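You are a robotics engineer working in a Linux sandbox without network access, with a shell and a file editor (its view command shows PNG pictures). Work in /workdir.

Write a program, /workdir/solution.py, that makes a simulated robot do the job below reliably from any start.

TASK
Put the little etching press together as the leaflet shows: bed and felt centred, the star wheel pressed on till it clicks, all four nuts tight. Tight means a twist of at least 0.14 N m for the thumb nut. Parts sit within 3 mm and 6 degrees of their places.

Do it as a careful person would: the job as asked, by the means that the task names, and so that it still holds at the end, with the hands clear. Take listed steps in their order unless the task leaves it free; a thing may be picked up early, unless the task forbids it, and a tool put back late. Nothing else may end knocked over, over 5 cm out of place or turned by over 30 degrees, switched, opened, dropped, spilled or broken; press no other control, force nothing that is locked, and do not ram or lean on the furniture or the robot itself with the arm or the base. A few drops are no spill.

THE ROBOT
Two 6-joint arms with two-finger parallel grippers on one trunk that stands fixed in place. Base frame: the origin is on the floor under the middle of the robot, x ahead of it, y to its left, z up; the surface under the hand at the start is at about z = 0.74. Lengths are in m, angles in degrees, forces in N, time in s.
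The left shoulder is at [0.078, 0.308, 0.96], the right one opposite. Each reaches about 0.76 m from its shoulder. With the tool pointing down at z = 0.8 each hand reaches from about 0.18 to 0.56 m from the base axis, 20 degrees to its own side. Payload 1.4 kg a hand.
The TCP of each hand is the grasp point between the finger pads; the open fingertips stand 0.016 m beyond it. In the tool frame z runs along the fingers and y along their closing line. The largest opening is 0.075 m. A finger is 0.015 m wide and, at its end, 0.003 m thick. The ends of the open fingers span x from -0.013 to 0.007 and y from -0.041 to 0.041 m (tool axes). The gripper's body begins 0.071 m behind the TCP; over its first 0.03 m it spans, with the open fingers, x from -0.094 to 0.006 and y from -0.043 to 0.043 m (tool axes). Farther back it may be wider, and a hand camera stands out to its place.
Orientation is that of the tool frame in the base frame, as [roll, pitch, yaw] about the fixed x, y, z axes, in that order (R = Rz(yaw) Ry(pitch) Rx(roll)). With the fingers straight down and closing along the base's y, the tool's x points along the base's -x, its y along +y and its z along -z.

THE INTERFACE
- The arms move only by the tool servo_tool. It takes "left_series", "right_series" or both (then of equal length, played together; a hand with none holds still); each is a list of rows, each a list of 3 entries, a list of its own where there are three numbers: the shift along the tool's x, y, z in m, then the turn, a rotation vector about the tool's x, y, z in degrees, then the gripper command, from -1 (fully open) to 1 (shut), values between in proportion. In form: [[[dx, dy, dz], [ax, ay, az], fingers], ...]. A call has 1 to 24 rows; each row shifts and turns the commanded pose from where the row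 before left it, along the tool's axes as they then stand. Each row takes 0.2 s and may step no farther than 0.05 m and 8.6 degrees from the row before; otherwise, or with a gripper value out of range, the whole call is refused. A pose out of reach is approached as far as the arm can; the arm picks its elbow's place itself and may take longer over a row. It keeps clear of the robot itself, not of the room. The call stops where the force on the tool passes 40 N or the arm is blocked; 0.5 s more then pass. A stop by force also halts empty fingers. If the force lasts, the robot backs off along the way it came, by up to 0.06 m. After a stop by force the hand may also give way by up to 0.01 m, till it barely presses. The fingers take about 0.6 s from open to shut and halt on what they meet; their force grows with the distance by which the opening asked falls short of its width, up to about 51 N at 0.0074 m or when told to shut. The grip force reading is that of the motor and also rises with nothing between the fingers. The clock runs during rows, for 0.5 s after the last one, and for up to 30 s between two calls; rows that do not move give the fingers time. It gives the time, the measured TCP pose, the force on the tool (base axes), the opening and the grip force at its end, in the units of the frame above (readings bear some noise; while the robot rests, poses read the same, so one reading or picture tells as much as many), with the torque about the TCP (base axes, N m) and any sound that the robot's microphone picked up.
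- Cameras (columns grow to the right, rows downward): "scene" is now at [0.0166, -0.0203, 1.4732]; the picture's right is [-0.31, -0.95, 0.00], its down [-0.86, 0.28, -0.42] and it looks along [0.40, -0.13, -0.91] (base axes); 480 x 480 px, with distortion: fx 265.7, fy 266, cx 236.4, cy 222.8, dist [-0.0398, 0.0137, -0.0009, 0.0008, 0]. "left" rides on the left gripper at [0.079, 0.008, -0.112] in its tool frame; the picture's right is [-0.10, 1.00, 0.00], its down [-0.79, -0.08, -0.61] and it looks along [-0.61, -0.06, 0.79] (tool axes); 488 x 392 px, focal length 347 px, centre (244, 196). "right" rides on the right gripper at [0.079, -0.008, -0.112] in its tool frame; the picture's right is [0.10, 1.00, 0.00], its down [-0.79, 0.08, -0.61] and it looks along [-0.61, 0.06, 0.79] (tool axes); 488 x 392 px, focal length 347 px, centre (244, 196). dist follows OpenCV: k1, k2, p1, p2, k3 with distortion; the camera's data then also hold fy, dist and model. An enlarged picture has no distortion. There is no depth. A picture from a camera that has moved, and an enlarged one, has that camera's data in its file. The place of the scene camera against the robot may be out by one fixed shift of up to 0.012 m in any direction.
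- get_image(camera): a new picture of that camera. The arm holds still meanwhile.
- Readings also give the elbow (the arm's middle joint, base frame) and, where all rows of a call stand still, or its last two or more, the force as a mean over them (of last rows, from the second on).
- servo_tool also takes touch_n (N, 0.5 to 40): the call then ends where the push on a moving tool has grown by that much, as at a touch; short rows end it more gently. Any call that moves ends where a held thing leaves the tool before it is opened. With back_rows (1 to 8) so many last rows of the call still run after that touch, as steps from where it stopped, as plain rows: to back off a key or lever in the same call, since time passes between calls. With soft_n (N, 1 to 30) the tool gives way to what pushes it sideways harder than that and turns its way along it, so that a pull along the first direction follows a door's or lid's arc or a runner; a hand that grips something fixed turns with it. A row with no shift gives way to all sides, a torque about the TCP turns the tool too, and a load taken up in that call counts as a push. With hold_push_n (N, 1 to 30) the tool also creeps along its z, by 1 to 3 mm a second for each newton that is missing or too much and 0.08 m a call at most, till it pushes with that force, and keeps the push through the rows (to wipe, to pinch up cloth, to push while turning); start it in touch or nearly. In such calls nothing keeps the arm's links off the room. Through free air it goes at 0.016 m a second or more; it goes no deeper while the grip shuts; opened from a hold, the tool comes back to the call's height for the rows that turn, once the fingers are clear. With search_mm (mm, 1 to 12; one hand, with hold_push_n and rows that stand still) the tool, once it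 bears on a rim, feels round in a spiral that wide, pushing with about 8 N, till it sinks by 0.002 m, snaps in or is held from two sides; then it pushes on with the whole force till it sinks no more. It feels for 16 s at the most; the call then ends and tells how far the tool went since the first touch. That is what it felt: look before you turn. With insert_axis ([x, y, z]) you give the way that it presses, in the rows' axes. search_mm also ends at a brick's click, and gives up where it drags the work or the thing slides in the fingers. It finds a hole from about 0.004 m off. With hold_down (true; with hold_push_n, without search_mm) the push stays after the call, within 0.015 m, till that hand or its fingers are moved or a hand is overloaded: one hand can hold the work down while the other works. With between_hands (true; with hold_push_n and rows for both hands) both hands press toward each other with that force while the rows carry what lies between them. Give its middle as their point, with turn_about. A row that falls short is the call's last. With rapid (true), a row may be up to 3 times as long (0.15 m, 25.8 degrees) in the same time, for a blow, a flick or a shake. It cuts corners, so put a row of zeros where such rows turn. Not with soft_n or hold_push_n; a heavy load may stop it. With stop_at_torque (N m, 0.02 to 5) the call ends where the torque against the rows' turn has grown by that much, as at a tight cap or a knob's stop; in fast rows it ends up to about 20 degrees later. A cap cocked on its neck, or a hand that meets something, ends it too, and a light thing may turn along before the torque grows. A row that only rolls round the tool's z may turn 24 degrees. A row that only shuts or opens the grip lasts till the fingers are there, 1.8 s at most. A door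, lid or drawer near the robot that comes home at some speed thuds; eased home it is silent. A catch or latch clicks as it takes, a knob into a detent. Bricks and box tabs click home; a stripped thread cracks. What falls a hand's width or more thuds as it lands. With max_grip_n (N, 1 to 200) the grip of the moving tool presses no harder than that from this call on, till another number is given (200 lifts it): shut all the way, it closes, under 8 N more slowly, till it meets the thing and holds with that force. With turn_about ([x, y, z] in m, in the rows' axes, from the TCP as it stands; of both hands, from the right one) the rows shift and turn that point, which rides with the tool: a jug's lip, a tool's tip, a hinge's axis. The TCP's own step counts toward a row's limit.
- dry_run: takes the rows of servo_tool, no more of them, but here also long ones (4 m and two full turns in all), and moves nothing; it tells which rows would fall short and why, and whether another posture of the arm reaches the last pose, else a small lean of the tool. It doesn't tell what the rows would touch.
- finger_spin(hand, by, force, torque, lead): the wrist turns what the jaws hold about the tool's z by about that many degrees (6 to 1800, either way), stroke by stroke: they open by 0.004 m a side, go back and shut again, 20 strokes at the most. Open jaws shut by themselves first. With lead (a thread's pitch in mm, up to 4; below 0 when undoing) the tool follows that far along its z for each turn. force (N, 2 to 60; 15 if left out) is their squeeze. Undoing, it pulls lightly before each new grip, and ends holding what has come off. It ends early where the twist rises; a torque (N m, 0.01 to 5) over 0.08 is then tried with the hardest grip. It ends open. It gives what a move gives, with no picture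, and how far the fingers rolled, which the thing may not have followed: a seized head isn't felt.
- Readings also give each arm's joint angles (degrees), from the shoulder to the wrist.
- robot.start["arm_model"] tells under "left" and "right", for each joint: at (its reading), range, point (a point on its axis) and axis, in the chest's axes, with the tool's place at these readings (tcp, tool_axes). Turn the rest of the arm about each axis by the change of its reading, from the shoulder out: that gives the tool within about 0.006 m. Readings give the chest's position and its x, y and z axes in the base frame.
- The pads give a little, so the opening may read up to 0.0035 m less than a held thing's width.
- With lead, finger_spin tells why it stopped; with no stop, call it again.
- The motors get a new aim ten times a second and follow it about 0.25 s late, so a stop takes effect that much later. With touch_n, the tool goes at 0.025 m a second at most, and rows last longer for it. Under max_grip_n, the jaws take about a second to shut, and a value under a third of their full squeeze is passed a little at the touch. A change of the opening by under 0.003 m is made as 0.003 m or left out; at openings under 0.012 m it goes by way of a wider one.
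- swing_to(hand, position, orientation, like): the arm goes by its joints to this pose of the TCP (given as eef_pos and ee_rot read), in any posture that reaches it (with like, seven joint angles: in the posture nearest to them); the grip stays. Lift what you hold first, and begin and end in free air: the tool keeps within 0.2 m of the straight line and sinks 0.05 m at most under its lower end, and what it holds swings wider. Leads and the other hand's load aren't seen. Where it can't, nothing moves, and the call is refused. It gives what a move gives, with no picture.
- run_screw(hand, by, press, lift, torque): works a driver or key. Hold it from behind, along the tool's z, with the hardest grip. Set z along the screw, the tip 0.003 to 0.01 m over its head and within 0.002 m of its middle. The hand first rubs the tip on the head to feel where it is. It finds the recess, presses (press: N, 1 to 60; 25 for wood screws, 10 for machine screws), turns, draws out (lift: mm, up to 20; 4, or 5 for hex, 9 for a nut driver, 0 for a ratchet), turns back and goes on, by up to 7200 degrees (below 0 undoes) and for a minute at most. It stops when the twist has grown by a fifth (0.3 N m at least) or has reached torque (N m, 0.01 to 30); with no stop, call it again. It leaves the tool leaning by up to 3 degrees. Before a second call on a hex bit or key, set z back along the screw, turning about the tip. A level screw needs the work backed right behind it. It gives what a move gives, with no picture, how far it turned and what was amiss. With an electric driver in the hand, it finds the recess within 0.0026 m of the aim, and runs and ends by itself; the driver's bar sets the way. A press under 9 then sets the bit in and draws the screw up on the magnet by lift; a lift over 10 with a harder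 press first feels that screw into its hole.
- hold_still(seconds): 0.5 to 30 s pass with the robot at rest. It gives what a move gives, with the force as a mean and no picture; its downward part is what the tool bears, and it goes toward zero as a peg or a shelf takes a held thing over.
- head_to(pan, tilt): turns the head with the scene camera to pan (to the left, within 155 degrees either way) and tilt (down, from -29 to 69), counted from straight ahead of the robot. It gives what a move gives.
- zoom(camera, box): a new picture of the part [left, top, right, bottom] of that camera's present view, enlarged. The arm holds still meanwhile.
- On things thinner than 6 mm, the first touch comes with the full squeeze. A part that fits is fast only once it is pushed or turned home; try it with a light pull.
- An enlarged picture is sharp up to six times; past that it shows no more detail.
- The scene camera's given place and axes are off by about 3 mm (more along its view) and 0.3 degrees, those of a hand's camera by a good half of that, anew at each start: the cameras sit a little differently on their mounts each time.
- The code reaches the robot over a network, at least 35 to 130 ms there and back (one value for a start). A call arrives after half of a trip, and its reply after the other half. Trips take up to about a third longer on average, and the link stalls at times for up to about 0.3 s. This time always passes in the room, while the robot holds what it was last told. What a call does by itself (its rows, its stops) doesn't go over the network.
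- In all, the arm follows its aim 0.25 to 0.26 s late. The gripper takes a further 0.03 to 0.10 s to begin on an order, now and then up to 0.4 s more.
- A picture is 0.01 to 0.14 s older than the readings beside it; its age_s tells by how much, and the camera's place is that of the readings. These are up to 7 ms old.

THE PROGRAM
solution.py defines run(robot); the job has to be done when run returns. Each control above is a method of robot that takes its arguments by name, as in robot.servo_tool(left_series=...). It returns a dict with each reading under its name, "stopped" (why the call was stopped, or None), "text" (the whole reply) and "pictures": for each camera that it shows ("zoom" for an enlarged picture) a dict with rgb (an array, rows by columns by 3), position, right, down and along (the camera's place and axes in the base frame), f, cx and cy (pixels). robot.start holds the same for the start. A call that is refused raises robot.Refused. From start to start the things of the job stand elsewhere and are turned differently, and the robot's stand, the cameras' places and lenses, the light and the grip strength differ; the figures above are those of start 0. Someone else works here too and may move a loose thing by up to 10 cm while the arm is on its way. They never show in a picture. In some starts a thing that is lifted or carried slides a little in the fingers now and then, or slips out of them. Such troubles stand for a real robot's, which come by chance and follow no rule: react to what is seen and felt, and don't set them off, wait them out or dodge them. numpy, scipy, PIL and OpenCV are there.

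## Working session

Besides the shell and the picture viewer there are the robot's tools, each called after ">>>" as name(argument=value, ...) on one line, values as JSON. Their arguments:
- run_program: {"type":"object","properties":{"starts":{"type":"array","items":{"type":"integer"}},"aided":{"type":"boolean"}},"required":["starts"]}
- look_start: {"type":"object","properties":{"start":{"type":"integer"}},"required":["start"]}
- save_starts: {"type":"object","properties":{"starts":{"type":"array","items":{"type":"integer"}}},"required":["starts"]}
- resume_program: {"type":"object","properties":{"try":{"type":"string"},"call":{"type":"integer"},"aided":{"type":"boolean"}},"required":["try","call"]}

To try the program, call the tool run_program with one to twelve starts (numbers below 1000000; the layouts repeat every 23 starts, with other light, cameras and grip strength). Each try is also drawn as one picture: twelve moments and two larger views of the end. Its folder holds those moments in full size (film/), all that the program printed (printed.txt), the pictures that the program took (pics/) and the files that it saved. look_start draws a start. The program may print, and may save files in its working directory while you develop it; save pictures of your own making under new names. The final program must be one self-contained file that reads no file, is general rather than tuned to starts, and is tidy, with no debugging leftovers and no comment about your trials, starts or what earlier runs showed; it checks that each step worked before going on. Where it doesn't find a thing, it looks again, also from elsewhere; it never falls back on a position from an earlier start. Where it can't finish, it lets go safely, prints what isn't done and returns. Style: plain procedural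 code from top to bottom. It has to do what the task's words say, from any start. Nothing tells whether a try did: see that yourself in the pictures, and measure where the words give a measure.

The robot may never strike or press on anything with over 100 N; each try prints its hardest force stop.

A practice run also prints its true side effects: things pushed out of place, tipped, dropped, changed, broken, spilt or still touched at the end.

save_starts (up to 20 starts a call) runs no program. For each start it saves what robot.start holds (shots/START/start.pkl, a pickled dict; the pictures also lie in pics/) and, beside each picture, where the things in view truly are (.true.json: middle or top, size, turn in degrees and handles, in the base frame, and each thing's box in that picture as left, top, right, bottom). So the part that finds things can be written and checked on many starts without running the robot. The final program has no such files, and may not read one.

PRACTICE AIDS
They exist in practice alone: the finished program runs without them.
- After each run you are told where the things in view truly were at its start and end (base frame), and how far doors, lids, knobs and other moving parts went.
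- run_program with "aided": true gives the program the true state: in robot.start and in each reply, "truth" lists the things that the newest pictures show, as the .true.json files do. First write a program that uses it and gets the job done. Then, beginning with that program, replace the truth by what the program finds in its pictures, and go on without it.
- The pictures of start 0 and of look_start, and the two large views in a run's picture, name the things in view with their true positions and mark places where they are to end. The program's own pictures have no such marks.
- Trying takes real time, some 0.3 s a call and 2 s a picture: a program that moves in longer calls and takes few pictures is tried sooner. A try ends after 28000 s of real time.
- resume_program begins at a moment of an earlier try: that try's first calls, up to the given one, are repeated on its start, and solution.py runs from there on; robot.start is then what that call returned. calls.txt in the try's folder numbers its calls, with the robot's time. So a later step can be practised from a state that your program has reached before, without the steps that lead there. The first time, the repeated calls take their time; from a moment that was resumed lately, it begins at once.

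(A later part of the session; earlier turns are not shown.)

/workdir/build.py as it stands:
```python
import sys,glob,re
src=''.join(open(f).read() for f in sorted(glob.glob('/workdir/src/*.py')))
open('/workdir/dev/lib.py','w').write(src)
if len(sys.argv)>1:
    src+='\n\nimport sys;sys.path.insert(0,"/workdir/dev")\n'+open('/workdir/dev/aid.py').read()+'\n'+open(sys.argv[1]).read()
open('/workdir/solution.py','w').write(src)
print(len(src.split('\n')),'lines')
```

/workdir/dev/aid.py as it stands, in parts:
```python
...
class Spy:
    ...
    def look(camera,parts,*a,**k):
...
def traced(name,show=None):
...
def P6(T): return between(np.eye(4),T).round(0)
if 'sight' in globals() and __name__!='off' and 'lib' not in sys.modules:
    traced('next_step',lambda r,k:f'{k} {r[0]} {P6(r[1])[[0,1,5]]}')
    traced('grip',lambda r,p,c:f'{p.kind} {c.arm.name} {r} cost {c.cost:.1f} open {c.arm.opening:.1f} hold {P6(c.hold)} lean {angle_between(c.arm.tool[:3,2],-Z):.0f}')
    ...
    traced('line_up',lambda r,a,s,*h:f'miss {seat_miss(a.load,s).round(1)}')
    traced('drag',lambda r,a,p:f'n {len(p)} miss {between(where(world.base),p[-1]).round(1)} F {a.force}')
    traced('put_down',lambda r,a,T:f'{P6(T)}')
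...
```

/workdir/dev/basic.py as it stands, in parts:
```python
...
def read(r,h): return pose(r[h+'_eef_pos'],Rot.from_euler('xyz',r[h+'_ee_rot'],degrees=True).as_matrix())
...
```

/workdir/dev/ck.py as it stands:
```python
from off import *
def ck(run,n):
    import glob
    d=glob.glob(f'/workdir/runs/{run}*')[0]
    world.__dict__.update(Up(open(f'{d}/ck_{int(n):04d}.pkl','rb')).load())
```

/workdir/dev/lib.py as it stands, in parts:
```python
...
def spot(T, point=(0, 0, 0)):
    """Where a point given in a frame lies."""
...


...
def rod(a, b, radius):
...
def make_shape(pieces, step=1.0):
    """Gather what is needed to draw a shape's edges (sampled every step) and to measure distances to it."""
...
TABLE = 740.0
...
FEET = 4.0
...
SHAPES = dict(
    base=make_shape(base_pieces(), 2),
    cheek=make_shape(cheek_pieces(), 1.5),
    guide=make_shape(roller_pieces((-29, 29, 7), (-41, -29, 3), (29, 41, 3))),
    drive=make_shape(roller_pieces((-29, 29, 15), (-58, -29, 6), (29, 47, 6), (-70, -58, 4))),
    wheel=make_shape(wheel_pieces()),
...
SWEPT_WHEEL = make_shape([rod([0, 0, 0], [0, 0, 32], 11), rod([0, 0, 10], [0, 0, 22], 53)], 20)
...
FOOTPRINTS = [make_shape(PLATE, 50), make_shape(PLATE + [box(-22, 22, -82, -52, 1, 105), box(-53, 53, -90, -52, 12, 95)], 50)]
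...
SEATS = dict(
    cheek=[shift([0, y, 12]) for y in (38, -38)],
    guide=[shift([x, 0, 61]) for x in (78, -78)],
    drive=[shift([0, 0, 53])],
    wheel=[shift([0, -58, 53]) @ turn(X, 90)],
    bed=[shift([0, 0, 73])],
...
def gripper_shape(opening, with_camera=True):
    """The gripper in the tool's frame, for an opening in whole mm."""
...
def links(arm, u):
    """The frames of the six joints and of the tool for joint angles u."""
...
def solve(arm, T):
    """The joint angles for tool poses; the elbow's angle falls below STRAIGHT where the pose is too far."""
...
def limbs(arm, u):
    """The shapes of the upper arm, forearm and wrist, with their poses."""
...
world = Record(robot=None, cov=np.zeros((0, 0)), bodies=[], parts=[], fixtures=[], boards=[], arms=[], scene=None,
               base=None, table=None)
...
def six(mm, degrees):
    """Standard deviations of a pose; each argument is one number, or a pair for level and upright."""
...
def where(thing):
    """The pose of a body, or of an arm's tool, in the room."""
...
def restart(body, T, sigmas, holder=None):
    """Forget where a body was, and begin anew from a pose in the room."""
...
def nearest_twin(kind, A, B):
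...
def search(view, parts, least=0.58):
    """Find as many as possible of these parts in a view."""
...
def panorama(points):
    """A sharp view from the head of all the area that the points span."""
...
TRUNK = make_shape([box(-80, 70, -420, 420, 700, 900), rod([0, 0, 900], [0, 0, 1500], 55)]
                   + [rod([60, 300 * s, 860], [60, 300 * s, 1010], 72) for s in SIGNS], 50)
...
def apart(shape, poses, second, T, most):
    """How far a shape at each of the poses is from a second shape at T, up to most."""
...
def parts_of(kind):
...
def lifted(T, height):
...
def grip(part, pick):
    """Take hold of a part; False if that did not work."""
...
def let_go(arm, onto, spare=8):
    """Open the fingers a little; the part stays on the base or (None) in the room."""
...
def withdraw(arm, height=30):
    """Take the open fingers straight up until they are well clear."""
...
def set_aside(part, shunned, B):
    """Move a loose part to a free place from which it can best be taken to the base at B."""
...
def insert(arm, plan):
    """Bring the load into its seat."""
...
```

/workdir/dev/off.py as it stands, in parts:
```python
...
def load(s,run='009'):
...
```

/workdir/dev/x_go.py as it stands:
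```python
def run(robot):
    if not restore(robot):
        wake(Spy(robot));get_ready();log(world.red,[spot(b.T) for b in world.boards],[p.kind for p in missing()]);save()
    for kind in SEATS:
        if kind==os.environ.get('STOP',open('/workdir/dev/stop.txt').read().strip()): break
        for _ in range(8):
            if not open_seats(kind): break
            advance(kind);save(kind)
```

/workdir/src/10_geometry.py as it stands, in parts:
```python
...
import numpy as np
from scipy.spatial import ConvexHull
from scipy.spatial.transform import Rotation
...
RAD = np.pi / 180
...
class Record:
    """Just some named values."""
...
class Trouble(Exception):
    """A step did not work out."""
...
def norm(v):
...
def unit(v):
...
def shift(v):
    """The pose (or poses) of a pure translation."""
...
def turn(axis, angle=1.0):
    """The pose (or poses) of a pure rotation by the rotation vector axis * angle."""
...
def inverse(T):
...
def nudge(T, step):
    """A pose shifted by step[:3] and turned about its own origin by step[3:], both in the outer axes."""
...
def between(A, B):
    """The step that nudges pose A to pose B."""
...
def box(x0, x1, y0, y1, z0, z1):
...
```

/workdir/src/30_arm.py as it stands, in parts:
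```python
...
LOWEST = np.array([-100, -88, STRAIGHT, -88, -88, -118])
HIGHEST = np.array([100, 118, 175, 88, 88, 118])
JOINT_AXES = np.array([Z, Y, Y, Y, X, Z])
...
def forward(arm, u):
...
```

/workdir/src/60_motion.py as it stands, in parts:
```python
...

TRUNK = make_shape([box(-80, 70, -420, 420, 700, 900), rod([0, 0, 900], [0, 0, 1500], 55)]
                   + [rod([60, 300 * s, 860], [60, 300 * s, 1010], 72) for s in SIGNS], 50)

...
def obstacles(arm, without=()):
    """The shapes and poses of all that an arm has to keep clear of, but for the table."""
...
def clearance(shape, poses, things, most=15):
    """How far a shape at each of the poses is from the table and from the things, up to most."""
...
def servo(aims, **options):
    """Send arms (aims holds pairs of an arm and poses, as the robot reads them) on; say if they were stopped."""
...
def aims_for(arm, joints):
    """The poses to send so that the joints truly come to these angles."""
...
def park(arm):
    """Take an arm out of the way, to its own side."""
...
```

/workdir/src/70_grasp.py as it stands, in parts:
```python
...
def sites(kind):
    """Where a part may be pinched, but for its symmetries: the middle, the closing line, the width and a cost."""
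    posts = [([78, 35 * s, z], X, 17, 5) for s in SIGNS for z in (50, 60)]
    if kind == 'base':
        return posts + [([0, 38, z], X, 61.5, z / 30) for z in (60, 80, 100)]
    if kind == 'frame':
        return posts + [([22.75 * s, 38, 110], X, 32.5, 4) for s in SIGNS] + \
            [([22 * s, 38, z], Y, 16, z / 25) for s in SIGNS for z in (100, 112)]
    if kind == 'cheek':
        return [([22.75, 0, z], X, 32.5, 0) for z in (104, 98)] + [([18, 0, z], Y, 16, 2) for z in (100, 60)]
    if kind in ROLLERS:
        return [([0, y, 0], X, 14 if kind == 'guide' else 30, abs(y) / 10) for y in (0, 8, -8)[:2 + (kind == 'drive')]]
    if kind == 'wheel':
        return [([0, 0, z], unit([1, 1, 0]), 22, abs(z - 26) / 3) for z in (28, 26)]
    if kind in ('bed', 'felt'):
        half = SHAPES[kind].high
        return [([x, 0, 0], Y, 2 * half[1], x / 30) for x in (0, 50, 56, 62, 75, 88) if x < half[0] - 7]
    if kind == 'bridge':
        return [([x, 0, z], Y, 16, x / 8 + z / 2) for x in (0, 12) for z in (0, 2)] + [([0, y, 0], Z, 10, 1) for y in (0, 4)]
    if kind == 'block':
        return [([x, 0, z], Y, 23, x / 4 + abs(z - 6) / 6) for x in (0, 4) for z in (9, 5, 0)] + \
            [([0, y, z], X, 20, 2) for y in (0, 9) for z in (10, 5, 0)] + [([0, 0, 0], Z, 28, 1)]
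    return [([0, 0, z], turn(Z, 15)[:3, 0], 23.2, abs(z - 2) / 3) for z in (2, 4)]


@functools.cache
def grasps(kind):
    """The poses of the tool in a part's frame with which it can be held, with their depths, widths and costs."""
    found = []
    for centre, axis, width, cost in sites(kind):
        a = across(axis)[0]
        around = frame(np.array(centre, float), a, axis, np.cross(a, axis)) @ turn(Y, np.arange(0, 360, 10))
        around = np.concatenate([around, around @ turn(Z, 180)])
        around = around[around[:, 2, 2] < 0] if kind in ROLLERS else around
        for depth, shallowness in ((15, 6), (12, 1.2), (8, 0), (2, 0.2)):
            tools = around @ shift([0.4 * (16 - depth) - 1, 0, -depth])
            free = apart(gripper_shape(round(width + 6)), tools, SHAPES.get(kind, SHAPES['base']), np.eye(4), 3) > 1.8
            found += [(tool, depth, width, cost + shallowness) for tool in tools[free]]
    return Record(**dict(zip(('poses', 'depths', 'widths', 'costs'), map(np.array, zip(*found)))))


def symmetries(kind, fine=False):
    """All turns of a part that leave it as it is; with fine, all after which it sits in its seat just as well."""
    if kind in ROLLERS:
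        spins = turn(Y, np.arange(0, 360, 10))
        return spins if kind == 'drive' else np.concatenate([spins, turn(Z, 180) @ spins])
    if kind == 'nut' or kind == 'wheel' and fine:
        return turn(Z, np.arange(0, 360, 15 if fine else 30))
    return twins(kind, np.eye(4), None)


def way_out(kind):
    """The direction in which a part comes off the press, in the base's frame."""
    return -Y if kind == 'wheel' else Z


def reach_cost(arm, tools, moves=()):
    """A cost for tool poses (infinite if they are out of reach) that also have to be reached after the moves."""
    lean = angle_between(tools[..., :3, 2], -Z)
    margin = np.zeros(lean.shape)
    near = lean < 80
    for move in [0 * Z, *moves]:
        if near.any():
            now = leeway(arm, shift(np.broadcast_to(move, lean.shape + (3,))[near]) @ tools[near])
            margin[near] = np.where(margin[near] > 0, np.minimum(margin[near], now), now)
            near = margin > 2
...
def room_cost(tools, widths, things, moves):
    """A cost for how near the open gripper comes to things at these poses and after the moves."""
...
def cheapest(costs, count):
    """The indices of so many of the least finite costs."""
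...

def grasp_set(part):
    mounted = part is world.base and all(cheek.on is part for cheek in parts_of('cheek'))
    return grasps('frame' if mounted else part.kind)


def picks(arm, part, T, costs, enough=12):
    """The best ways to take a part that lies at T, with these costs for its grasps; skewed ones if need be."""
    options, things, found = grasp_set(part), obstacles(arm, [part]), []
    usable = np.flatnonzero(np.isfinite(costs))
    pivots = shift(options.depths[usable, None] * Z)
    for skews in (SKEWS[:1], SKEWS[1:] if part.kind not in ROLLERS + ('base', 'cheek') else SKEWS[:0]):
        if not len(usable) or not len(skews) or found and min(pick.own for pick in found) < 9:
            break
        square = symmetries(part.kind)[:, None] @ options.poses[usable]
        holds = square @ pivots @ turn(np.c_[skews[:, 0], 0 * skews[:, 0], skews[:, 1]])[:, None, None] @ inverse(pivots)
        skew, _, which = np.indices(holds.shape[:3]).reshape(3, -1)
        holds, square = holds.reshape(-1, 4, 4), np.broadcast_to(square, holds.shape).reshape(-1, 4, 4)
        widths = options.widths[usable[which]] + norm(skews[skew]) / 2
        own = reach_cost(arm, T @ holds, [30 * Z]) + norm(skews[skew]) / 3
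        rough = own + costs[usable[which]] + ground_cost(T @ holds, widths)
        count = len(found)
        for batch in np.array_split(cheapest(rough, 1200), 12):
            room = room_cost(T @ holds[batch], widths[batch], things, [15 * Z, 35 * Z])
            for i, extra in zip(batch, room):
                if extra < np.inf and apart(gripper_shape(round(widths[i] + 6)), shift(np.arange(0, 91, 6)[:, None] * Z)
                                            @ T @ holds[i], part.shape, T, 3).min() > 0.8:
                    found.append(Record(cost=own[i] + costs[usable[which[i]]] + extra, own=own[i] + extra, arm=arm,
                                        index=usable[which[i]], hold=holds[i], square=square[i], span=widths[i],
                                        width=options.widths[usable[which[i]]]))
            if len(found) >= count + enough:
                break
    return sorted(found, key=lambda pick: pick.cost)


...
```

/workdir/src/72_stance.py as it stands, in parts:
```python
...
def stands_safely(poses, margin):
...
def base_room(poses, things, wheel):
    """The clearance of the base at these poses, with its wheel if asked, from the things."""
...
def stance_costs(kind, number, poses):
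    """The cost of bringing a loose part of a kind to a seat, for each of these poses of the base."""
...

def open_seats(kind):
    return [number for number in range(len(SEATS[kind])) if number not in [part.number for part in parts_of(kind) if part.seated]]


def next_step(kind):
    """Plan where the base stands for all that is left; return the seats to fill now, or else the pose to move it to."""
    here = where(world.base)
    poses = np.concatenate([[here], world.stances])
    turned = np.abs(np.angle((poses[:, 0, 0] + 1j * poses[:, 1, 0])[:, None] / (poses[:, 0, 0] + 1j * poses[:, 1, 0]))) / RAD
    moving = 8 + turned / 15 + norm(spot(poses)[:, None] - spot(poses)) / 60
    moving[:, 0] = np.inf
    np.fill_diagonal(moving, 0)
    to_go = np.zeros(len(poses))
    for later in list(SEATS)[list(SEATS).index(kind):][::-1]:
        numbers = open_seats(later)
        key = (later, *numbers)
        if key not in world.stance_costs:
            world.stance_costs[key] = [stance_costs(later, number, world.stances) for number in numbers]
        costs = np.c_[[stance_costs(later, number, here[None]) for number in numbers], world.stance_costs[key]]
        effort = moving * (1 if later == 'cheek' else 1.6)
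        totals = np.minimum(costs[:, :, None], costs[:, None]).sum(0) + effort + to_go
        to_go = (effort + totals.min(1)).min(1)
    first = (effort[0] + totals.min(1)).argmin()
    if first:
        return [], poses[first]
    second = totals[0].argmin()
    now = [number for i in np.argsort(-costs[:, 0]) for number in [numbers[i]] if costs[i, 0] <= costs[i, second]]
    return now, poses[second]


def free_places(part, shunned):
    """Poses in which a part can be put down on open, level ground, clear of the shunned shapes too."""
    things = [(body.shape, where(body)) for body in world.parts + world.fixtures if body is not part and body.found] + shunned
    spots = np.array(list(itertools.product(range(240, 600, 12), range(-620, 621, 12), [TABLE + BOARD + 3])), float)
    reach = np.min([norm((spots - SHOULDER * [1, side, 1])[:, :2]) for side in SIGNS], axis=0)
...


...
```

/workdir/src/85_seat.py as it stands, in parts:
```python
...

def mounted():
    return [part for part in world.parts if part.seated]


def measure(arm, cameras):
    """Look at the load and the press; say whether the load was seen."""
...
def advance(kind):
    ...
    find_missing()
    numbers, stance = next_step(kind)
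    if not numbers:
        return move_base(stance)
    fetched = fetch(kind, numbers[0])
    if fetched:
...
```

```bash
cd /workdir && cat > /tmp/t.py <<'E'
import sys;sys.path.insert(0,'/workdir/dev')
from ck import *
import re
ck('019',32);arm=world.arms[1]
def feats(T):
    u=solve(arm,T);F=links(arm,u)
    cam=spot(T,[90,0,-128])
    sh=make_shape([rod([60,-300,860],[60,-300,1010],72)],50)
    return f"x{T[0,3]:.0f} u{u.round()} cam{cam.round()} wrist{spot(F[4]).round()} j4{spot(F[3]).round()} grip-trunk {apart(gripper_shape(75),T[None],TRUNK,np.eye(4),90)[0]:.0f} upper {apart(gripper_shape(75),T[None],*limbs(arm,u)[0],90)[0]:.0f}"
for y,z,p,r,poses,t in pickle.load(open('/workdir/runs/024_start0/dry.pkl','rb')):
    m=re.findall(r'\(?row (\d+): ([^;(]*)',t)
    m=[(int(a),b) for a,b in m if int(a)>1]
    if m: print(y,z,p,r,m[0][1][:22],feats(poses[m[0][0]-1]))
E
python3 /tmp/t.py | cut -c1-200
```

```text
-450 765 0 90 the arm would meet the x220 u[-54.  16. 144.  20.  -0.  68.] cam[ 268. -374.  893.] wrist[ 197. -487.  931.] j4[ 197. -487. 1005.] grip-trunk 39 upper 89
-450 765 0 -90 the arm would meet the x210 u[-33.  11. 150.  18.  -0. -91.] cam[ 162. -526.  893.] wrist[ 233. -413.  931.] j4[ 233. -413. 1005.] grip-trunk 37 upper 71
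-450 765 30 0 the arm would meet the x290 u[-33.  12. 154. -16.  -1.  -1.] cam[ 170. -375.  831.] wrist[ 252. -426.  931.] j4[ 221. -406.  995.] grip-trunk 42 upper 70
-450 765 30 90 the arm would meet the x250 u[-56.  12. 167. -27. -12.  69.] cam[ 243. -340.  876.] wrist[ 156. -443.  909.] j4[ 137. -415.  974.] grip-trunk 39 upper 48
-450 765 30 -90 joint 3 at its end  x220 u[-31.   7. 177. -34.   0. -89.] cam[ 118. -492.  876.] wrist[ 173. -369.  909.] j4[ 141. -349.  973.] grip-trunk 12 upper 18
-450 765 50 0 the arm would meet the x280 u[-36.  22. 174. -65.  -3.  -2.] cam[ 148. -367.  778.] wrist[ 196. -398.  906.] j4[ 150. -365.  953.] grip-trunk 37 upper 53
-450 765 50 90 the arm would meet the x310 u[-45.  41. 171. -82. -10.  81.] cam[ 275. -322.  847.] wrist[ 179. -420.  872.] j4[ 139. -380.  920.] grip-trunk 40 upper 85
-450 765 50 -90 joint 3, 4 at its end  x280 u[-18.  48. 177. -94.  10. -81.] cam[ 149. -474.  847.] wrist[ 195. -345.  872.] j4[ 142. -327.  920.] grip-trunk 21 upper 54
-450 820 0 90 the arm would meet the x210 u[-56.   3. 141.  36.  -0.  66.] cam[ 258. -374.  948.] wrist[ 187. -487.  986.] j4[ 187. -487. 1060.] grip-trunk 38 upper 40
-450 820 0 -90 the arm would meet the x210 u[-33.  -1. 145.  36.  -0. -91.] cam[ 162. -526.  948.] wrist[ 233. -413.  986.] j4[ 233. -413. 1060.] grip-trunk 35 upper 37
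-450 820 30 0 the arm would meet the x220 u[-46. -16. 160.   7.  -7. -12.] cam[ 100. -375.  886.] wrist[ 182. -426.  986.] j4[ 157. -400. 1050.] grip-trunk -15 upper 9
-450 820 30 90 the arm would meet the x250 u[-56. -10. 163.  -1. -12.  69.] cam[ 243. -340.  931.] wrist[ 156. -443.  964.] j4[ 137. -415. 1029.] grip-trunk 39 upper 51
-450 820 30 -90 the arm would meet the x230 u[-29. -21. 170.   1.   1. -88.] cam[ 128. -492.  931.] wrist[ 183. -369.  964.] j4[ 151. -351. 1028.] grip-trunk 19 upper 26
-450 820 50 0 the arm would meet the x300 u[-32.  -5. 168. -32.  -0.   0.] cam[ 168. -367.  833.] wrist[ 216. -398.  961.] j4[ 168. -367. 1008.] grip-trunk 39 upper 48
-450 820 50 90 joint 3 at its end  x280 u[-53.   5. 177. -50. -16.  76.] cam[ 245. -322.  902.] wrist[ 149. -420.  927.] j4[ 116. -376.  976.] grip-trunk 24 upper 26
-450 820 50 -90 joint 3 at its end  x290 u[-17.   6. 177. -51.  11. -80.] cam[ 159. -474.  902.] wrist[ 205. -345.  927.] j4[ 152. -329.  975.] grip-trunk 27 upper 31
-450 900 50 -90 the arm would meet the x210 u[-35. -71. 173.  28.  -2. -92.] cam[  79. -474.  982.] wrist[ 125. -345. 1007.] j4[  79. -313. 1054.] grip-trunk -23 upper -22
-300 765 0 90 the arm would meet the x220 u[-15.   4. 159.  16.  -0.  75.] cam[ 220. -210.  893.] wrist[ 220. -344.  931.] j4[ 220. -344. 1005.] grip-trunk 27 upper 48
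-300 765 0 -90 the arm would meet the x220 u[ 15.   4. 159.  16.   0. -75.] cam[ 220. -390.  893.] wrist[ 220. -256.  931.] j4[ 220. -256. 1005.] grip-trunk 27 upper 48
-300 765 30 0 the arm would meet the x310 u[  0.   8. 160. -18.  -0.   0.] cam[ 168. -300.  831.] wrist[ 265. -300.  931.] j4[ 228. -300.  995.] grip-trunk 26 upper 55
-300 765 30 90 joint 3 at its end  x260 u[-21.   6. 178. -32. -10.  72.] cam[ 196. -210.  876.] wrist[ 177. -344.  909.] j4[ 144. -332.  974.] grip-trunk 9 upper 13
-300 765 30 -90 joint 3 at its end  x260 u[ 21.   6. 178. -32.  10. -72.] cam[ 196. -390.  876.] wrist[ 177. -256.  909.] j4[ 144. -268.  974.] grip-trunk 9 upper 13
-300 765 50 0 joint 3 at its end  x310 u[  0.  22. 177. -70.  -0.   0.] cam[ 154. -300.  778.] wrist[ 211. -300.  906.] j4[ 154. -300.  953.] grip-trunk 24 upper 41
-300 765 50 90 joint 3, 4 at its end  x320 u[-18.  48. 177. -94. -14.  78.] cam[ 222. -210.  847.] wrist[ 193. -344.  872.] j4[ 140. -327.  921.] grip-trunk 18 upper 52
-300 765 50 -90 joint 3, 4 at its end  x320 u[ 18.  48. 177. -94.  14. -78.] cam[ 222. -390.  847.] wrist[ 193. -256.  872.] j4[ 140. -273.  921.] grip-trunk 18 upper 52
-300 820 0 0 the arm would meet the x220 u[  0.  -2. 146.  36.  -0.   0.] cam[ 130. -300.  948.] wrist[ 264. -300.  986.] j4[ 264. -300. 1060.] grip-trunk -12 upper -12
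-300 820 0 90 the arm would meet the x210 u[-16. -13. 156.  38.  -0.  74.] cam[ 210. -210.  948.] wrist[ 210. -344.  986.] j4[ 210. -344. 1060.] grip-trunk 7 upper 19
-300 820 0 -90 the arm would meet the x210 u[ 16. -13. 156.  38.   0. -74.] cam[ 210. -390.  948.] wrist[ 210. -256.  986.] j4[ 210. -256. 1060.] grip-trunk 7 upper 19
-300 820 30 0 the arm would meet the x250 u[  0. -26. 166.  11.  -0.   0.] cam[ 108. -300.  886.] wrist[ 205. -300.  986.] j4[ 168. -300. 1050.] grip-trunk -28 upper 4
-300 820 30 90 the arm would meet the x250 u[-22. -31. 173.  10. -11.  70.] cam[ 186. -210.  931.] wrist[ 167. -344.  964.] j4[ 135. -331. 1029.] grip-trunk 2 upper 5
-300 820 30 -90 the arm would meet the x250 u[ 22. -31. 173.  10.  11. -70.] cam[ 186. -390.  931.] wrist[ 167. -256.  964.] j4[ 135. -269. 1029.] grip-trunk 2 upper 5
-300 820 50 0 the arm would meet the x320 u[  0. -12. 172. -30.  -0.   0.] cam[ 164. -300.  833.] wrist[ 221. -300.  961.] j4[ 164. -300. 1008.] grip-trunk 28 upper 31
-300 820 50 90 joint 3 at its end  x330 u[-17.   5. 177. -51. -13.  79.] cam[ 232. -210.  902.] wrist[ 203. -344.  927.] j4[ 150. -328.  976.] grip-trunk 25 upper 28
-300 820 50 -90 joint 3 at its end  x330 u[ 17.   5. 177. -51.  13. -79.] cam[ 232. -390.  902.] wrist[ 203. -256.  927.] j4[ 150. -272.  976.] grip-trunk 25 upper 28
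-300 900 30 0 the arm would meet the x270 u[  0. -32. 148.  34.  -0.   0.] cam[ 128. -300.  966.] wrist[ 225. -300. 1066.] j4[ 188. -300. 1130.] grip-trunk -17 upper -10
-300 900 50 0 the arm would meet the x270 u[  0. -55. 164.  21.  -0.   0.] cam[ 114. -300.  913.] wrist[ 171. -300. 1041.] j4[ 114. -300. 1088.] grip-trunk -27 upper -16
-300 900 50 90 the arm would meet the x250 u[-35. -69. 172.  34. -26.  66.] cam[ 152. -210.  982.] wrist[ 123. -344. 1007.] j4[  80. -314. 1060.] grip-trunk -22 upper -18
-300 900 50 -90 the arm would meet the x250 u[ 35. -69. 172.  34.  26. -66.] cam[ 152. -390.  982.] wrist[ 123. -256. 1007.] j4[  80. -286. 1060.] grip-trunk -22 upper -18
-190 765 -20 -90 the arm would meet the x230 u[ 41.  28. 130.  42.  -5. -75.] cam[ 307. -254.  885.] wrist[ 263. -126.  921.] j4[ 282. -110.  991.] grip-trunk 37 upper 90
-190 765 0 90 the arm would meet the x220 u[ 21.   9. 154.  17.  -0.  87.] cam[ 183. -108.  893.] wrist[ 238. -230.  931.] j4[ 238. -230. 1005.] grip-trunk 40 upper 65
-190 765 0 -90 the arm would meet the x250 u[ 41.  15. 145.  20.   0. -73.] cam[ 287. -272.  893.] wrist[ 232. -150.  931.] j4[ 232. -150. 1005.] grip-trunk 40 upper 90
-190 765 30 0 the arm would meet the x290 u[ 26.   9. 158. -17.   1.   1.] cam[ 161. -249.  831.] wrist[ 249. -209.  931.] j4[ 216. -225.  995.] grip-trunk 26 upper 53
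-190 765 30 90 the arm would meet the x270 u[ 13.  10. 171. -31.  -6.  80.] cam[ 174. -135.  876.] wrist[ 213. -265.  909.] j4[ 177. -273.  973.] grip-trunk 32 upper 37
-190 765 30 -90 the arm would meet the x270 u[ 45.  11. 169. -29.  10. -72.] cam[ 249. -298.  876.] wrist[ 176. -185.  909.] j4[ 151. -209.  974.] grip-trunk 39 upper 42
-190 765 50 0 joint 3 at its end  x290 u[ 26.  22. 176. -68.   1.   1.] cam[ 148. -255.  778.] wrist[ 200. -231.  906.] j4[ 149. -256.  953.] grip-trunk 28 upper 45
-190 765 50 90 joint 3, 4 at its end  x300 u[  7.  47. 176. -92. -14.  78.] cam[ 173. -149.  847.] wrist[ 203. -283.  872.] j4[ 147. -290.  921.] grip-trunk 21 upper 56
-190 765 50 -90 the arm would meet the x310 u[ 40.  45. 175. -89.  12. -80.] cam[ 258. -313.  847.] wrist[ 176. -203.  872.] j4[ 133. -239.  920.] grip-trunk 26 upper 64
-190 820 -20 -90 the arm would meet the x210 u[ 43.  15. 131.  53.  -6. -72.] cam[ 287. -254.  940.] wrist[ 243. -126.  976.] j4[ 261. -110. 1046.] grip-trunk 28 upper 46
-190 820 0 90 the arm would meet the x210 u[ 23.  -7. 150.  36.  -0.  88.] cam[ 173. -108.  948.] wrist[ 228. -230.  986.] j4[ 228. -230. 1060.] grip-trunk 22 upper 30
-190 820 0 -90 the arm would meet the x230 u[ 45.   0. 144.  36.   0. -70.] cam[ 267. -272.  948.] wrist[ 212. -150.  986.] j4[ 212. -150. 1060.] grip-trunk 25 upper 35
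-190 820 30 0 the arm would meet the x230 u[ 35. -22. 163.   9.   5.   9.] cam[ 101. -249.  886.] wrist[ 189. -209.  986.] j4[ 159. -230. 1050.] grip-trunk -28 upper 7
-190 820 30 90 the arm would meet the x240 u[ 16. -26. 172.   5.  -4.  83.] cam[ 144. -135.  931.] wrist[ 183. -265.  964.] j4[ 148. -275. 1028.] grip-trunk 13 upper 17
-190 820 30 -90 the arm would meet the x280 u[ 42. -11. 164.  -2.   9. -74.] cam[ 259. -298.  931.] wrist[ 186. -185.  964.] j4[ 160. -209. 1029.] grip-trunk 45 upper 50
-190 820 50 0 the arm would meet the x300 u[ 25. -11. 171. -31.  -0.  -0.] cam[ 158. -255.  833.] wrist[ 210. -231.  961.] j4[ 158. -255. 1008.] grip-trunk 31 upper 35
-190 820 50 90 joint 3 at its end  x300 u[  7.   4. 178. -51. -14.  78.] cam[ 173. -149.  902.] wrist[ 203. -283.  927.] j4[ 147. -290.  976.] grip-trunk 21 upper 24
-190 820 50 -90 joint 3 at its end  x310 u[ 40.   6. 177. -51.  12. -80.] cam[ 258. -313.  902.] wrist[ 176. -203.  927.] j4[ 133. -239.  975.] grip-trunk 26 upper 30
-190 900 30 0 the arm would meet the x240 u[ 33. -31. 148.  34.   4.   7.] cam[ 111. -249.  966.] wrist[ 199. -209. 1066.] j4[ 168. -229. 1130.] grip-trunk -23 upper -18
-190 900 50 0 the arm would meet the x240 u[ 37. -54. 164.  21.  10.   8.] cam[  98. -255.  913.] wrist[ 150. -231. 1041.] j4[ 105. -265. 1089.] grip-trunk -37 upper -18
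-190 900 50 90 the arm would meet the x230 u[ 13. -73. 173.  31.  -9.  83.] cam[ 103. -149.  982.] wrist[ 133. -283. 1007.] j4[  78. -296. 1055.] grip-trunk -14 upper -25
-60 765 -20 -90 the arm would meet the x250 u[ 57.  43. 100.  56.  -4. -78.] cam[345. -93. 885.] wrist[259.  11. 921.] j4[272.  32. 991.] grip-trunk 37 upper 90
-60 765 0 0 the arm would meet the x210 u[ 56.  30. 120.  30.   0.  11.] cam[ 146. -124.  893.] wrist[241. -29. 931.] j4[ 241.  -29. 1005.] grip-trunk 32 upper 80
-60 765 0 -90 the arm would meet the x270 u[ 57.  30. 121.  30.   0. -78.] cam[ 334. -124.  893.] wrist[239. -29. 931.] j4[ 239.  -29. 1005.] grip-trunk 67 upper 90
-60 765 30 0 the arm would meet the x260 u[ 51.  18. 145. -13.   3.   5.] cam[ 160. -160.  831.] wrist[228. -92. 931.] j4[ 205. -120.  995.] grip-trunk 56 upper 90
-60 765 30 90 the arm would meet the x280 u[ 38.  21. 151. -22.  -4.  84.] cam[171. -42. 876.] wrist[ 252. -150.  909.] j4[ 223. -173.  973.] grip-trunk 47 upper 90
-60 765 30 -90 the arm would meet the x280 u[ 59.  21. 150. -20.   7. -78.] cam[ 298. -169.  876.] wrist[190. -88. 909.] j4[ 171. -119.  973.] grip-trunk 75 upper 90
-60 765 50 0 the arm would meet the x250 u[ 55.  23. 164. -56.   7.   6.] cam[ 140. -170.  778.] wrist[ 180. -130.  906.] j4[ 147. -176.  954.] grip-trunk 36 upper 83
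-60 765 50 90 the arm would meet the x300 u[ 33.  37. 161. -67.  -9.  82.] cam[167. -66. 847.] wrist[ 241. -181.  872.] j4[ 194. -212.  920.] grip-trunk 64 upper 90
-60 765 50 -90 the arm would meet the x300 u[ 57.  37. 161. -67.   9. -82.] cam[ 294. -193.  847.] wrist[ 179. -119.  872.] j4[ 148. -166.  920.] grip-trunk 47 upper 90
-60 820 0 -90 the arm would meet the x240 u[ 61.  19. 121.  40.   0. -74.] cam[ 304. -124.  948.] wrist[209. -29. 986.] j4[ 209.  -29. 1060.] grip-trunk 25 upper 90
-60 820 30 0 the arm would meet the x220 u[ 58.   1. 146.   3.   7.  12.] cam[ 120. -160.  886.] wrist[188. -92. 986.] j4[ 169. -123. 1050.] grip-trunk 14 upper 40
-60 820 30 90 the arm would meet the x220 u[ 49.  -4. 158.  -5.   2.  93.] cam[111. -42. 931.] wrist[ 192. -150.  964.] j4[ 168. -178. 1028.] grip-trunk 14 upper 67
-60 820 30 -90 the arm would meet the x280 u[ 59.   7. 147.  -3.   7. -78.] cam[ 298. -169.  931.] wrist[190. -88. 964.] j4[ 171. -119. 1028.] grip-trunk 56 upper 90
-60 820 50 0 the arm would meet the x270 u[ 51.   3. 160. -32.   4.   4.] cam[ 160. -170.  833.] wrist[ 200. -130.  961.] j4[ 164. -174. 1008.] grip-trunk 56 upper 75
-60 820 50 90 the arm would meet the x220 u[ 50.   7. 176. -53.   4.  93.] cam[ 87. -66. 902.] wrist[ 161. -181.  927.] j4[ 124. -224.  974.] grip-trunk -9 upper 33
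-60 820 50 -90 the arm would meet the x290 u[ 59.  14. 163. -46.  11. -81.] cam[ 284. -193.  902.] wrist[ 169. -119.  927.] j4[ 140. -167.  975.] grip-trunk 54 upper 75
```

```bash
cd /workdir && python3 - <<'E'
def sub(f,a,b):
    s=open(f).read();assert a in s,(f,a);open(f,'w').write(s.replace(a,b))
sub('src/30_arm.py',"HIGHEST = np.array([100, 118, 175, 88, 88, 118])","HIGHEST = np.array([100, 118, 170, 88, 88, 118])")
sub('src/60_motion.py',"""TRUNK = make_shape([box(-80, 70, -420, 420, 700, 900), rod([0, 0, 900], [0, 0, 1500], 55)]
                   + [rod([60, 300 * s, 860], [60, 300 * s, 1010], 72) for s in SIGNS], 50)""",
"""TRUNK = make_shape([box(-80, 110, -560, 560, 700, 900), box(0, 145, -170, 170, 700, 920), rod(900 * Z, 1500 * Z, 55)]
                   + [rod([60, 300 * s, low], [60, 300 * s, high], radius)
                      for s in SIGNS for low, high, radius in ((760, 880, 102), (880, 1010, 72))], 50)""")
sub('src/70_grasp.py',"""    posts = [([78, 35 * s, z], X, 17, 5) for s in SIGNS for z in (50, 60)]
    if kind == 'base':
        return posts + [([0, 38, z], X, 61.5, z / 30) for z in (60, 80, 100)]
    if kind == 'frame':
        return posts + [([22.75 * s, 38, 110], X, 32.5, 4) for s in SIGNS] + \\
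            [([22 * s, 38, z], Y, 16, z / 25) for s in SIGNS for z in (100, 112)]
""","""    if kind == 'base':
        return [([78, 35 * s, z], axis, width, 0) for s in SIGNS for z in (48, 57) for axis, width in ((X, 17), (Y, 9.8))]
""")
sub('src/70_grasp.py',"SHAPES.get(kind, SHAPES['base'])","SHAPES[kind]")
s=open('src/70_grasp.py').read()
a=s.index('def grasp_set');b=s.index('def picks(')
s=s[:a]+s[b:]
s=s.replace("options, things, found = grasp_set(part), obstacles(arm, [part]), []","options, things, found = grasps(part.kind), obstacles(arm, [part]), []")
open('src/70_grasp.py','w').write(s)

s=open('src/72_stance.py').read()
a=s.index('def next_step');b=s.index('def free_places')
s=s[:a]+'''@functools.cache
def handles(bare):
    """The grasps on the posts of the bare or the loaded base: their poses, widths, costs and corners (0 to 3)."""
    options = grasps('base')
    poses = (symmetries('base')[:, None] @ options.poses).reshape(-1, 4, 4)
    widths, costs = np.tile(options.widths, 2), np.tile(options.costs, 2)
    things = [(SHAPES['base'], np.eye(4))]
    things += [(SWEPT_WHEEL if kind == 'wheel' else SHAPES[kind], seat) for kind in SEATS for seat in SEATS[kind] if not bare]
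    B = shift((TABLE + FEET) * Z)
    good = np.flatnonzero((poses[:, 2, 2] < -0.45) & (costs < 1))
    costs = costs[good] + room_cost(B @ poses[good], widths[good], [(shape, B @ T) for shape, T in things], [15 * Z, 35 * Z, 70 * Z])
    good, costs = good[costs < 6], costs[costs < 6]
    return Record(poses=poses[good], widths=widths[good], costs=costs, corners=(poses[good, :2, 3] > 0) @ [2, 1])


def yaw_of(T):
    return np.arctan2(T[..., 1, 0], T[..., 0, 0]) / RAD


def carry_costs(poses, bare):
    """For each two of these poses of the base, the cost of carrying it between them by two opposite posts."""
    options = handles(bare)
    left, right = ((reach_cost(arm, poses[:, None] @ options.poses, [25 * Z]) + options.costs).astype(np.float32) for arm in world.arms)

    def at_both(costs):
        return np.array([np.maximum(costs, row).min(1, initial=np.inf) for row in costs])

    reach = np.min([at_both(left[:, options.corners == k]) + at_both(right[:, options.corners == 3 - k]) for k in range(4)], axis=0)
    turned = np.abs((yaw_of(poses)[:, None] - yaw_of(poses) + 180) % 360 - 180)
    return np.where(turned < 106, (8 if bare else 25) + reach / 2 + turned / 40 + norm(spot(poses)[:, None] - spot(poses)) / 100, np.inf)


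def next_step(kind):
    """Plan where the base stands for all that is left; return the seats to fill now, or else poses to move it to."""
    here, bare = where(world.base), not mounted()
    poses = np.concatenate([[here], world.stances])
    hops = {state: carry_costs(poses, state) for state in {bare, False}}
    for hop in hops.values():
        hop[0], hop[:, 0] = hop[0].clip(max=40 if bare else 150), np.inf
    efforts = {state: shortest_path(hop) for state, hop in hops.items()}
    to_go = np.zeros(len(poses))
    for later in list(SEATS)[list(SEATS).index(kind):][::-1]:
        numbers = open_seats(later)
        key = (later, *numbers)
        if key not in world.stance_costs:
            world.stance_costs[key] = [stance_costs(later, number, world.stances) for number in numbers]
        costs = np.c_[[stance_costs(later, number, here[None]) for number in numbers], world.stance_costs[key]]
        totals = np.minimum(costs[:, :, None], costs[:, None]).sum(0) + efforts[False] + to_go
        to_go = (efforts[bare and later == kind] + totals.min(1)).min(1)
    second = totals[0].argmin()
    now = [numbers[i] for i in np.argsort(-costs[:, 0]) if costs[i, 0] <= costs[i, second]]
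    if now and totals[0, second] <= to_go[0]:
        return now, []
    better = cheapest(hops[bare][0] + to_go, 12)
    return now or numbers, poses[better[to_go[better] < to_go[0]]]


'''+s[b:]
s=s.replace('''def open_seats(kind):''','''def mounted():
    return [part for part in world.parts if part.seated]


def open_seats(kind):''')
open('src/72_stance.py','w').write(s)
sub('src/85_seat.py','''def mounted():
    return [part for part in world.parts if part.seated]


''','')
sub('src/85_seat.py','''    numbers, stance = next_step(kind)
    if not numbers:
        return move_base(stance)
''','''    numbers, goals = next_step(kind)
    if len(goals) and move_base(goals):
        return
''')
sub('src/10_geometry.py',"from scipy.spatial import ConvexHull","from scipy.sparse.csgraph import shortest_path\nfrom scipy.spatial import ConvexHull")
sub('dev/aid.py',"{P6(r[1])[[0,1,5]]}","{[P6(T)[[0,1,5]] for T in r[1][:2]]}")
sub('dev/aid.py',"""    traced('drag',lambda r,a,p:f'n {len(p)} miss {between(where(world.base),p[-1]).round(1)} F {a.force}')""",
"""    traced('together',lambda r,A,H,p,*k:f'n {len(p)} {r} '+str([(between(a.tool,p[-1]@h).round(1),a.force) for a,h in zip(A,H)]))
    traced('haul',lambda r,c,p:f'miss {between(where(world.base),p[-1]).round(1)}')""")
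E
cat > src/80_base.py <<'E'


# ---------------------------------------------------------------- moving the base

CARRY_HEIGHT = 24


def flat(T):
    """The pose of the base on the table that is nearest to T."""
    return shift([*spot(T)[:2], TABLE + FEET]) @ turn(Z, yaw_of(T))


def loose_parts():
    return [part for part in world.parts[1:] if part.found and part.on is None]


def straight_path(goal):
    here = flat(where(world.base))
    step = between(here, goal)
    return nudge(here, step * np.linspace(0, 1, int(max(norm(step[:3]) / 8, abs(step[5]) / 3)) + 3)[:, None])


def blockers(poses):
    """The loose parts that lie in the way of the base at any of these poses."""
    wheel = parts_of('wheel')[0].seated
    return [part for part in loose_parts() if base_room(poses, [(part.shape, where(part))], wheel).min() < 8]


def post_picks(arm, corner, path):
    """The best ways for an arm to hold a post all along a path of the base."""
    options, found = handles(not mounted()), []
    some = np.flatnonzero(options.corners == corner)
    tools = path[:, None] @ options.poses[some]
    costs = options.costs[some] + reach_cost(arm, tools, [(CARRY_HEIGHT + 8) * Z]).max(0)
    things = obstacles(arm, [world.base] + mounted())
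    things = things[:-5] + things[-1:]
    for i in cheapest(costs, 12):
        hold, width = options.poses[some[i]], options.widths[some[i]]
        passes = np.concatenate([tools[[0, -1], i], lifted(tools[:, i], CARRY_HEIGHT)])
        if clearance(gripper_shape(round(width + 10)), passes, things).min() > 8:
            found.append(Record(arm=arm, hold=hold, square=hold, width=width, span=width, cost=costs[i]))
    return found


def hands_apart(left, right, path):
    """The least distance between the two arms while they carry the base along a path."""
    room = 30.0
    for B in path[[0, len(path) // 2, -1]]:
        first, second = ([(gripper_shape(round(pick.width + 10)), B @ pick.hold)] + limbs(pick.arm, solve(pick.arm, B @ pick.hold))
                         for pick in (left, right))
        room = min([room] + [clearance(shape, T[None], second, 30)[0] for shape, T in first])
    return room


def carry_picks(path):
    """The grasps with which both hands carry the base along a path; or None."""
    pairs = [(left, right) for corner in range(4) for left, right in
             itertools.product(post_picks(world.arms[0], corner, path), post_picks(world.arms[1], 3 - corner, path))]
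    for left, right in sorted(pairs, key=lambda pair: pair[0].cost + pair[1].cost)[:40]:
        if hands_apart(left, right, path) > 25:
            return [left, right]


def together(arms, holds, path, loaded=True):
    """Move the hands that hold the base along a path of it; unless they are to stay loaded, they end up slack."""
    aims, fade = [], np.linspace(1, 0, len(path))[1:, None]
    for arm, hold in zip(arms, holds):
        tools = nudge(path[1:] @ hold, fade * between(path[0] @ hold, arm.tool))
        lead = between(forward(arm, arm.read), arm.aim) * (1 + 0 * fade if loaded else fade)
        poses = nudge(aims_for(arm, solve(arm, tools)), lead)
        aims.append((arm, np.concatenate([poses, poses[-1:]])))
    return servo(aims)


def find_base(arm):
    """Look where the base has got to on the table."""
    base, expected = world.base, flat(where(world.base))
    restart(base, expected, six((6, 0.3), (0.05, 4)))
    base.found = True
    if not look(arm.camera, [base]) or base.last.score < 0.66:
        for arm in world.arms:
            park(arm)
        base.found = False
        around = np.array(list(itertools.product(range(-200, 201, 25), range(-200, 201, 25), (0, 150))))
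        search(panorama(spot(expected) + around), [base])
        if not base.found:
            raise Trouble('the base is not where it was left')
        base.T = nearest_twin('base', base.T, expected)
    look(world.scene, [base])


def haul(picks, path):
    """Carry the base along a path with two hands, or pull it with one."""
    arms = [pick.arm for pick in picks]
    try:
        if all(grip(world.base, pick) for pick in picks):
            holds = [inverse(path[0]) @ arm.tool for arm in arms]
            high = lifted(path, CARRY_HEIGHT if len(arms) == 2 else 8)
            together(arms, holds, nudge(path[0], between(path[0], high[0]) * np.linspace(0, 1, 8)[:, None]))
            together(arms, holds, high[[0] * 5])
            if not together(arms, holds, high):
                together(arms, holds, high[[-1] * 4])
            there = flat(arms[0].tool @ inverse(holds[0]))
            if norm(between(there, path[-1])[:2]) < 15:
                there = path[-1]
            together(arms, holds, nudge(there, between(path[0], high[0]) * np.linspace(1, 0, 10)[:, None]), False)
    finally:
        holding = [arm for arm in arms if arm.load]
        for arm in holding:
            let_go(arm, None)
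        for arm in holding:
            withdraw(arm)
    find_base(arms[-1])


def pull_nearer():
    """Pull the base some way by one post, to where both hands can take it; False if there is no such way."""
    here, options = flat(where(world.base)), []
    fixed = [(body.shape, body.T) for body in world.boards + world.fixtures]
    for corner, length in itertools.product(range(4), (50, 90)):
        path = straight_path(here @ shift(length * unit([(corner // 2 - 0.5) * 168, (corner % 2 - 0.5) * 73, 0])))
        gain = spot(here)[0] - spot(path[-1])[0]
        if gain > 10 and stands_safely(path[-1], 10) and base_room(path[2:], fixed, False).min() > 6:
            cost = min(carry_costs(path[-1:], not mounted())[0, 0], 60) - gain / 20
            options += [(cost + pick.cost, pick, path) for arm in world.arms for pick in post_picks(arm, corner, path)]
    if options:
        _, pick, path = min(options, key=lambda option: option[0])
        clear_and_haul([pick], path, path[2:])
    return bool(options)


def clear_and_haul(picks, path, swept):
    """Move the base along a path, unless a part that lies where it sweeps has to be set aside first."""
    for part in blockers(swept):
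        return set_aside(part, [(FOOTPRINTS[1], T) for T in path], path[-1])
    haul(picks, path)


def move_base(goals):
    """Move the base to the first of these poses that it can be carried to, or else nearer; False if it stays."""
    for goal in goals:
        path = straight_path(goal)
        picks = carry_picks(path)
        if picks:
            clear_and_haul(picks, path, np.concatenate([lifted(path, CARRY_HEIGHT - 4), path[-1:]]))
            return True
    return pull_nearer()
E
python3 build.py dev/x_go.py
cat > /tmp/t.py <<'E'
import sys;sys.path.insert(0,'/workdir/dev')
from ck import *
ck('019',32)
print(len(handles(True).costs),len(handles(False).costs))
for i in range(2):
  t0=time.time();n,goals=next_step('cheek');print(n,[P6(g)[[0,1,5]] for g in goals],time.time()-t0)
for goal in goals[:3]:
  t0=time.time();path=straight_path(goal);print([p.kind for p in blockers(path[-1:])],time.time()-t0)
  t0=time.time();c=carry_picks(path);print(c and [(p.cost,P6(p.hold)) for p in c],time.time()-t0)
E
python3 /tmp/t.py
```

```text
2378 lines
258 0
[0, 1] [array([344., -80.,   0.]), array([ 344., -100.,    0.]), array([374., -80.,   0.]), array([ 350., -100.,  -15.]), array([ 350., -100.,   15.]), array([ 320., -120.,  -90.]), array([ 350., -120.,   15.]), array([ 350., -120.,   30.]), array([ 350., -120.,  -15.]), array([ 344., -120.,    0.]), array([ 344., -140.,    0.]), array([ 374., -140.,    0.])] 25.748421669006348
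[0, 1] [array([344., -80.,   0.]), array([ 344., -100.,    0.]), array([374., -80.,   0.]), array([ 350., -100.,  -15.]), array([ 350., -100.,   15.]), array([ 320., -120.,  -90.]), array([ 350., -120.,   15.]), array([ 350., -120.,   30.]), array([ 350., -120.,  -15.]), array([ 344., -120.,    0.]), array([ 344., -140.,    0.]), array([ 374., -140.,    0.])] 0.6379363536834717
['nut'] 0.0009627342224121094
[(np.float64(6.040816326530611), array([-78.,  43.,  51.,  98.,  98., -45.])), (np.float64(4.0), array([ 76., -35.,  56.,   0., 180.,   0.]))] 0.275240421295166
['nut'] 0.0009496212005615234
[(np.float64(6.040816326530611), array([-78.,  43.,  60.,  98.,  98., -45.])), (np.float64(4.0), array([ 76., -35.,  65.,   0., 180.,   0.]))] 0.2977640628814697
['nut'] 0.00102996826171875
[(np.float64(6.040816326530611), array([-78.,  43.,  51.,  98.,  98., -45.])), (np.float64(4.0), array([ 76., -35.,  56.,   0., 180.,   0.]))] 0.27568602561950684
```

```bash
cd /workdir && python3 - <<'E'
def sub(f,a,b):
    s=open(f).read();assert a in s,(f,a);open(f,'w').write(s.replace(a,b))
sub('src/70_grasp.py',"return [([78, 35 * s, z], axis, width, 0) for s in SIGNS for z in (48, 57) for axis, width in ((X, 17), (Y, 9.8))]",
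"return [([78, y * s, z], axis, width, 0) for s in SIGNS for z in (48, 56)\n                for y, axis, width in ((35, Y, 9.8), (35, X, 17), (39, X, 17))]")
sub('src/72_stance.py',"good, costs = good[costs < 6], costs[costs < 6]","good, costs = good[costs < 8], costs[costs < 8]")
E
python3 build.py dev/x_go.py; python3 /tmp/t.py | cut -c1-250
```

```text
2379 lines
388 3
[0, 1] [array([344., -80.,   0.]), array([ 344., -100.,    0.]), array([374., -80.,   0.]), array([ 350., -100.,  -15.]), array([ 350., -100.,   15.]), array([ 320., -120.,  -90.]), array([ 350., -120.,   15.]), array([ 350., -120.,   30.]), array([ 
[0, 1] [array([344., -80.,   0.]), array([ 344., -100.,    0.]), array([374., -80.,   0.]), array([ 350., -100.,  -15.]), array([ 350., -100.,   15.]), array([ 320., -120.,  -90.]), array([ 350., -120.,   15.]), array([ 350., -120.,   30.]), array([ 
['nut'] 0.0014116764068603516
[(np.float64(6.040816326530611), array([-78.,  43.,  51.,  98.,  98., -45.])), (np.float64(4.0), array([ 76., -35.,  56.,   0., 180.,   0.]))] 0.4272797107696533
['nut'] 0.001249074935913086
[(np.float64(6.040816326530611), array([-78.,  43.,  59.,  98.,  98., -45.])), (np.float64(4.0), array([ 76., -35.,  64.,   0., 180.,   0.]))] 0.3786168098449707
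['nut'] 0.0012898445129394531
[(np.float64(6.040816326530611), array([-78.,  43.,  51.,  98.,  98., -45.])), (np.float64(4.0), array([ 76., -35.,  56.,   0., 180.,   0.]))] 0.38262152671813965
```

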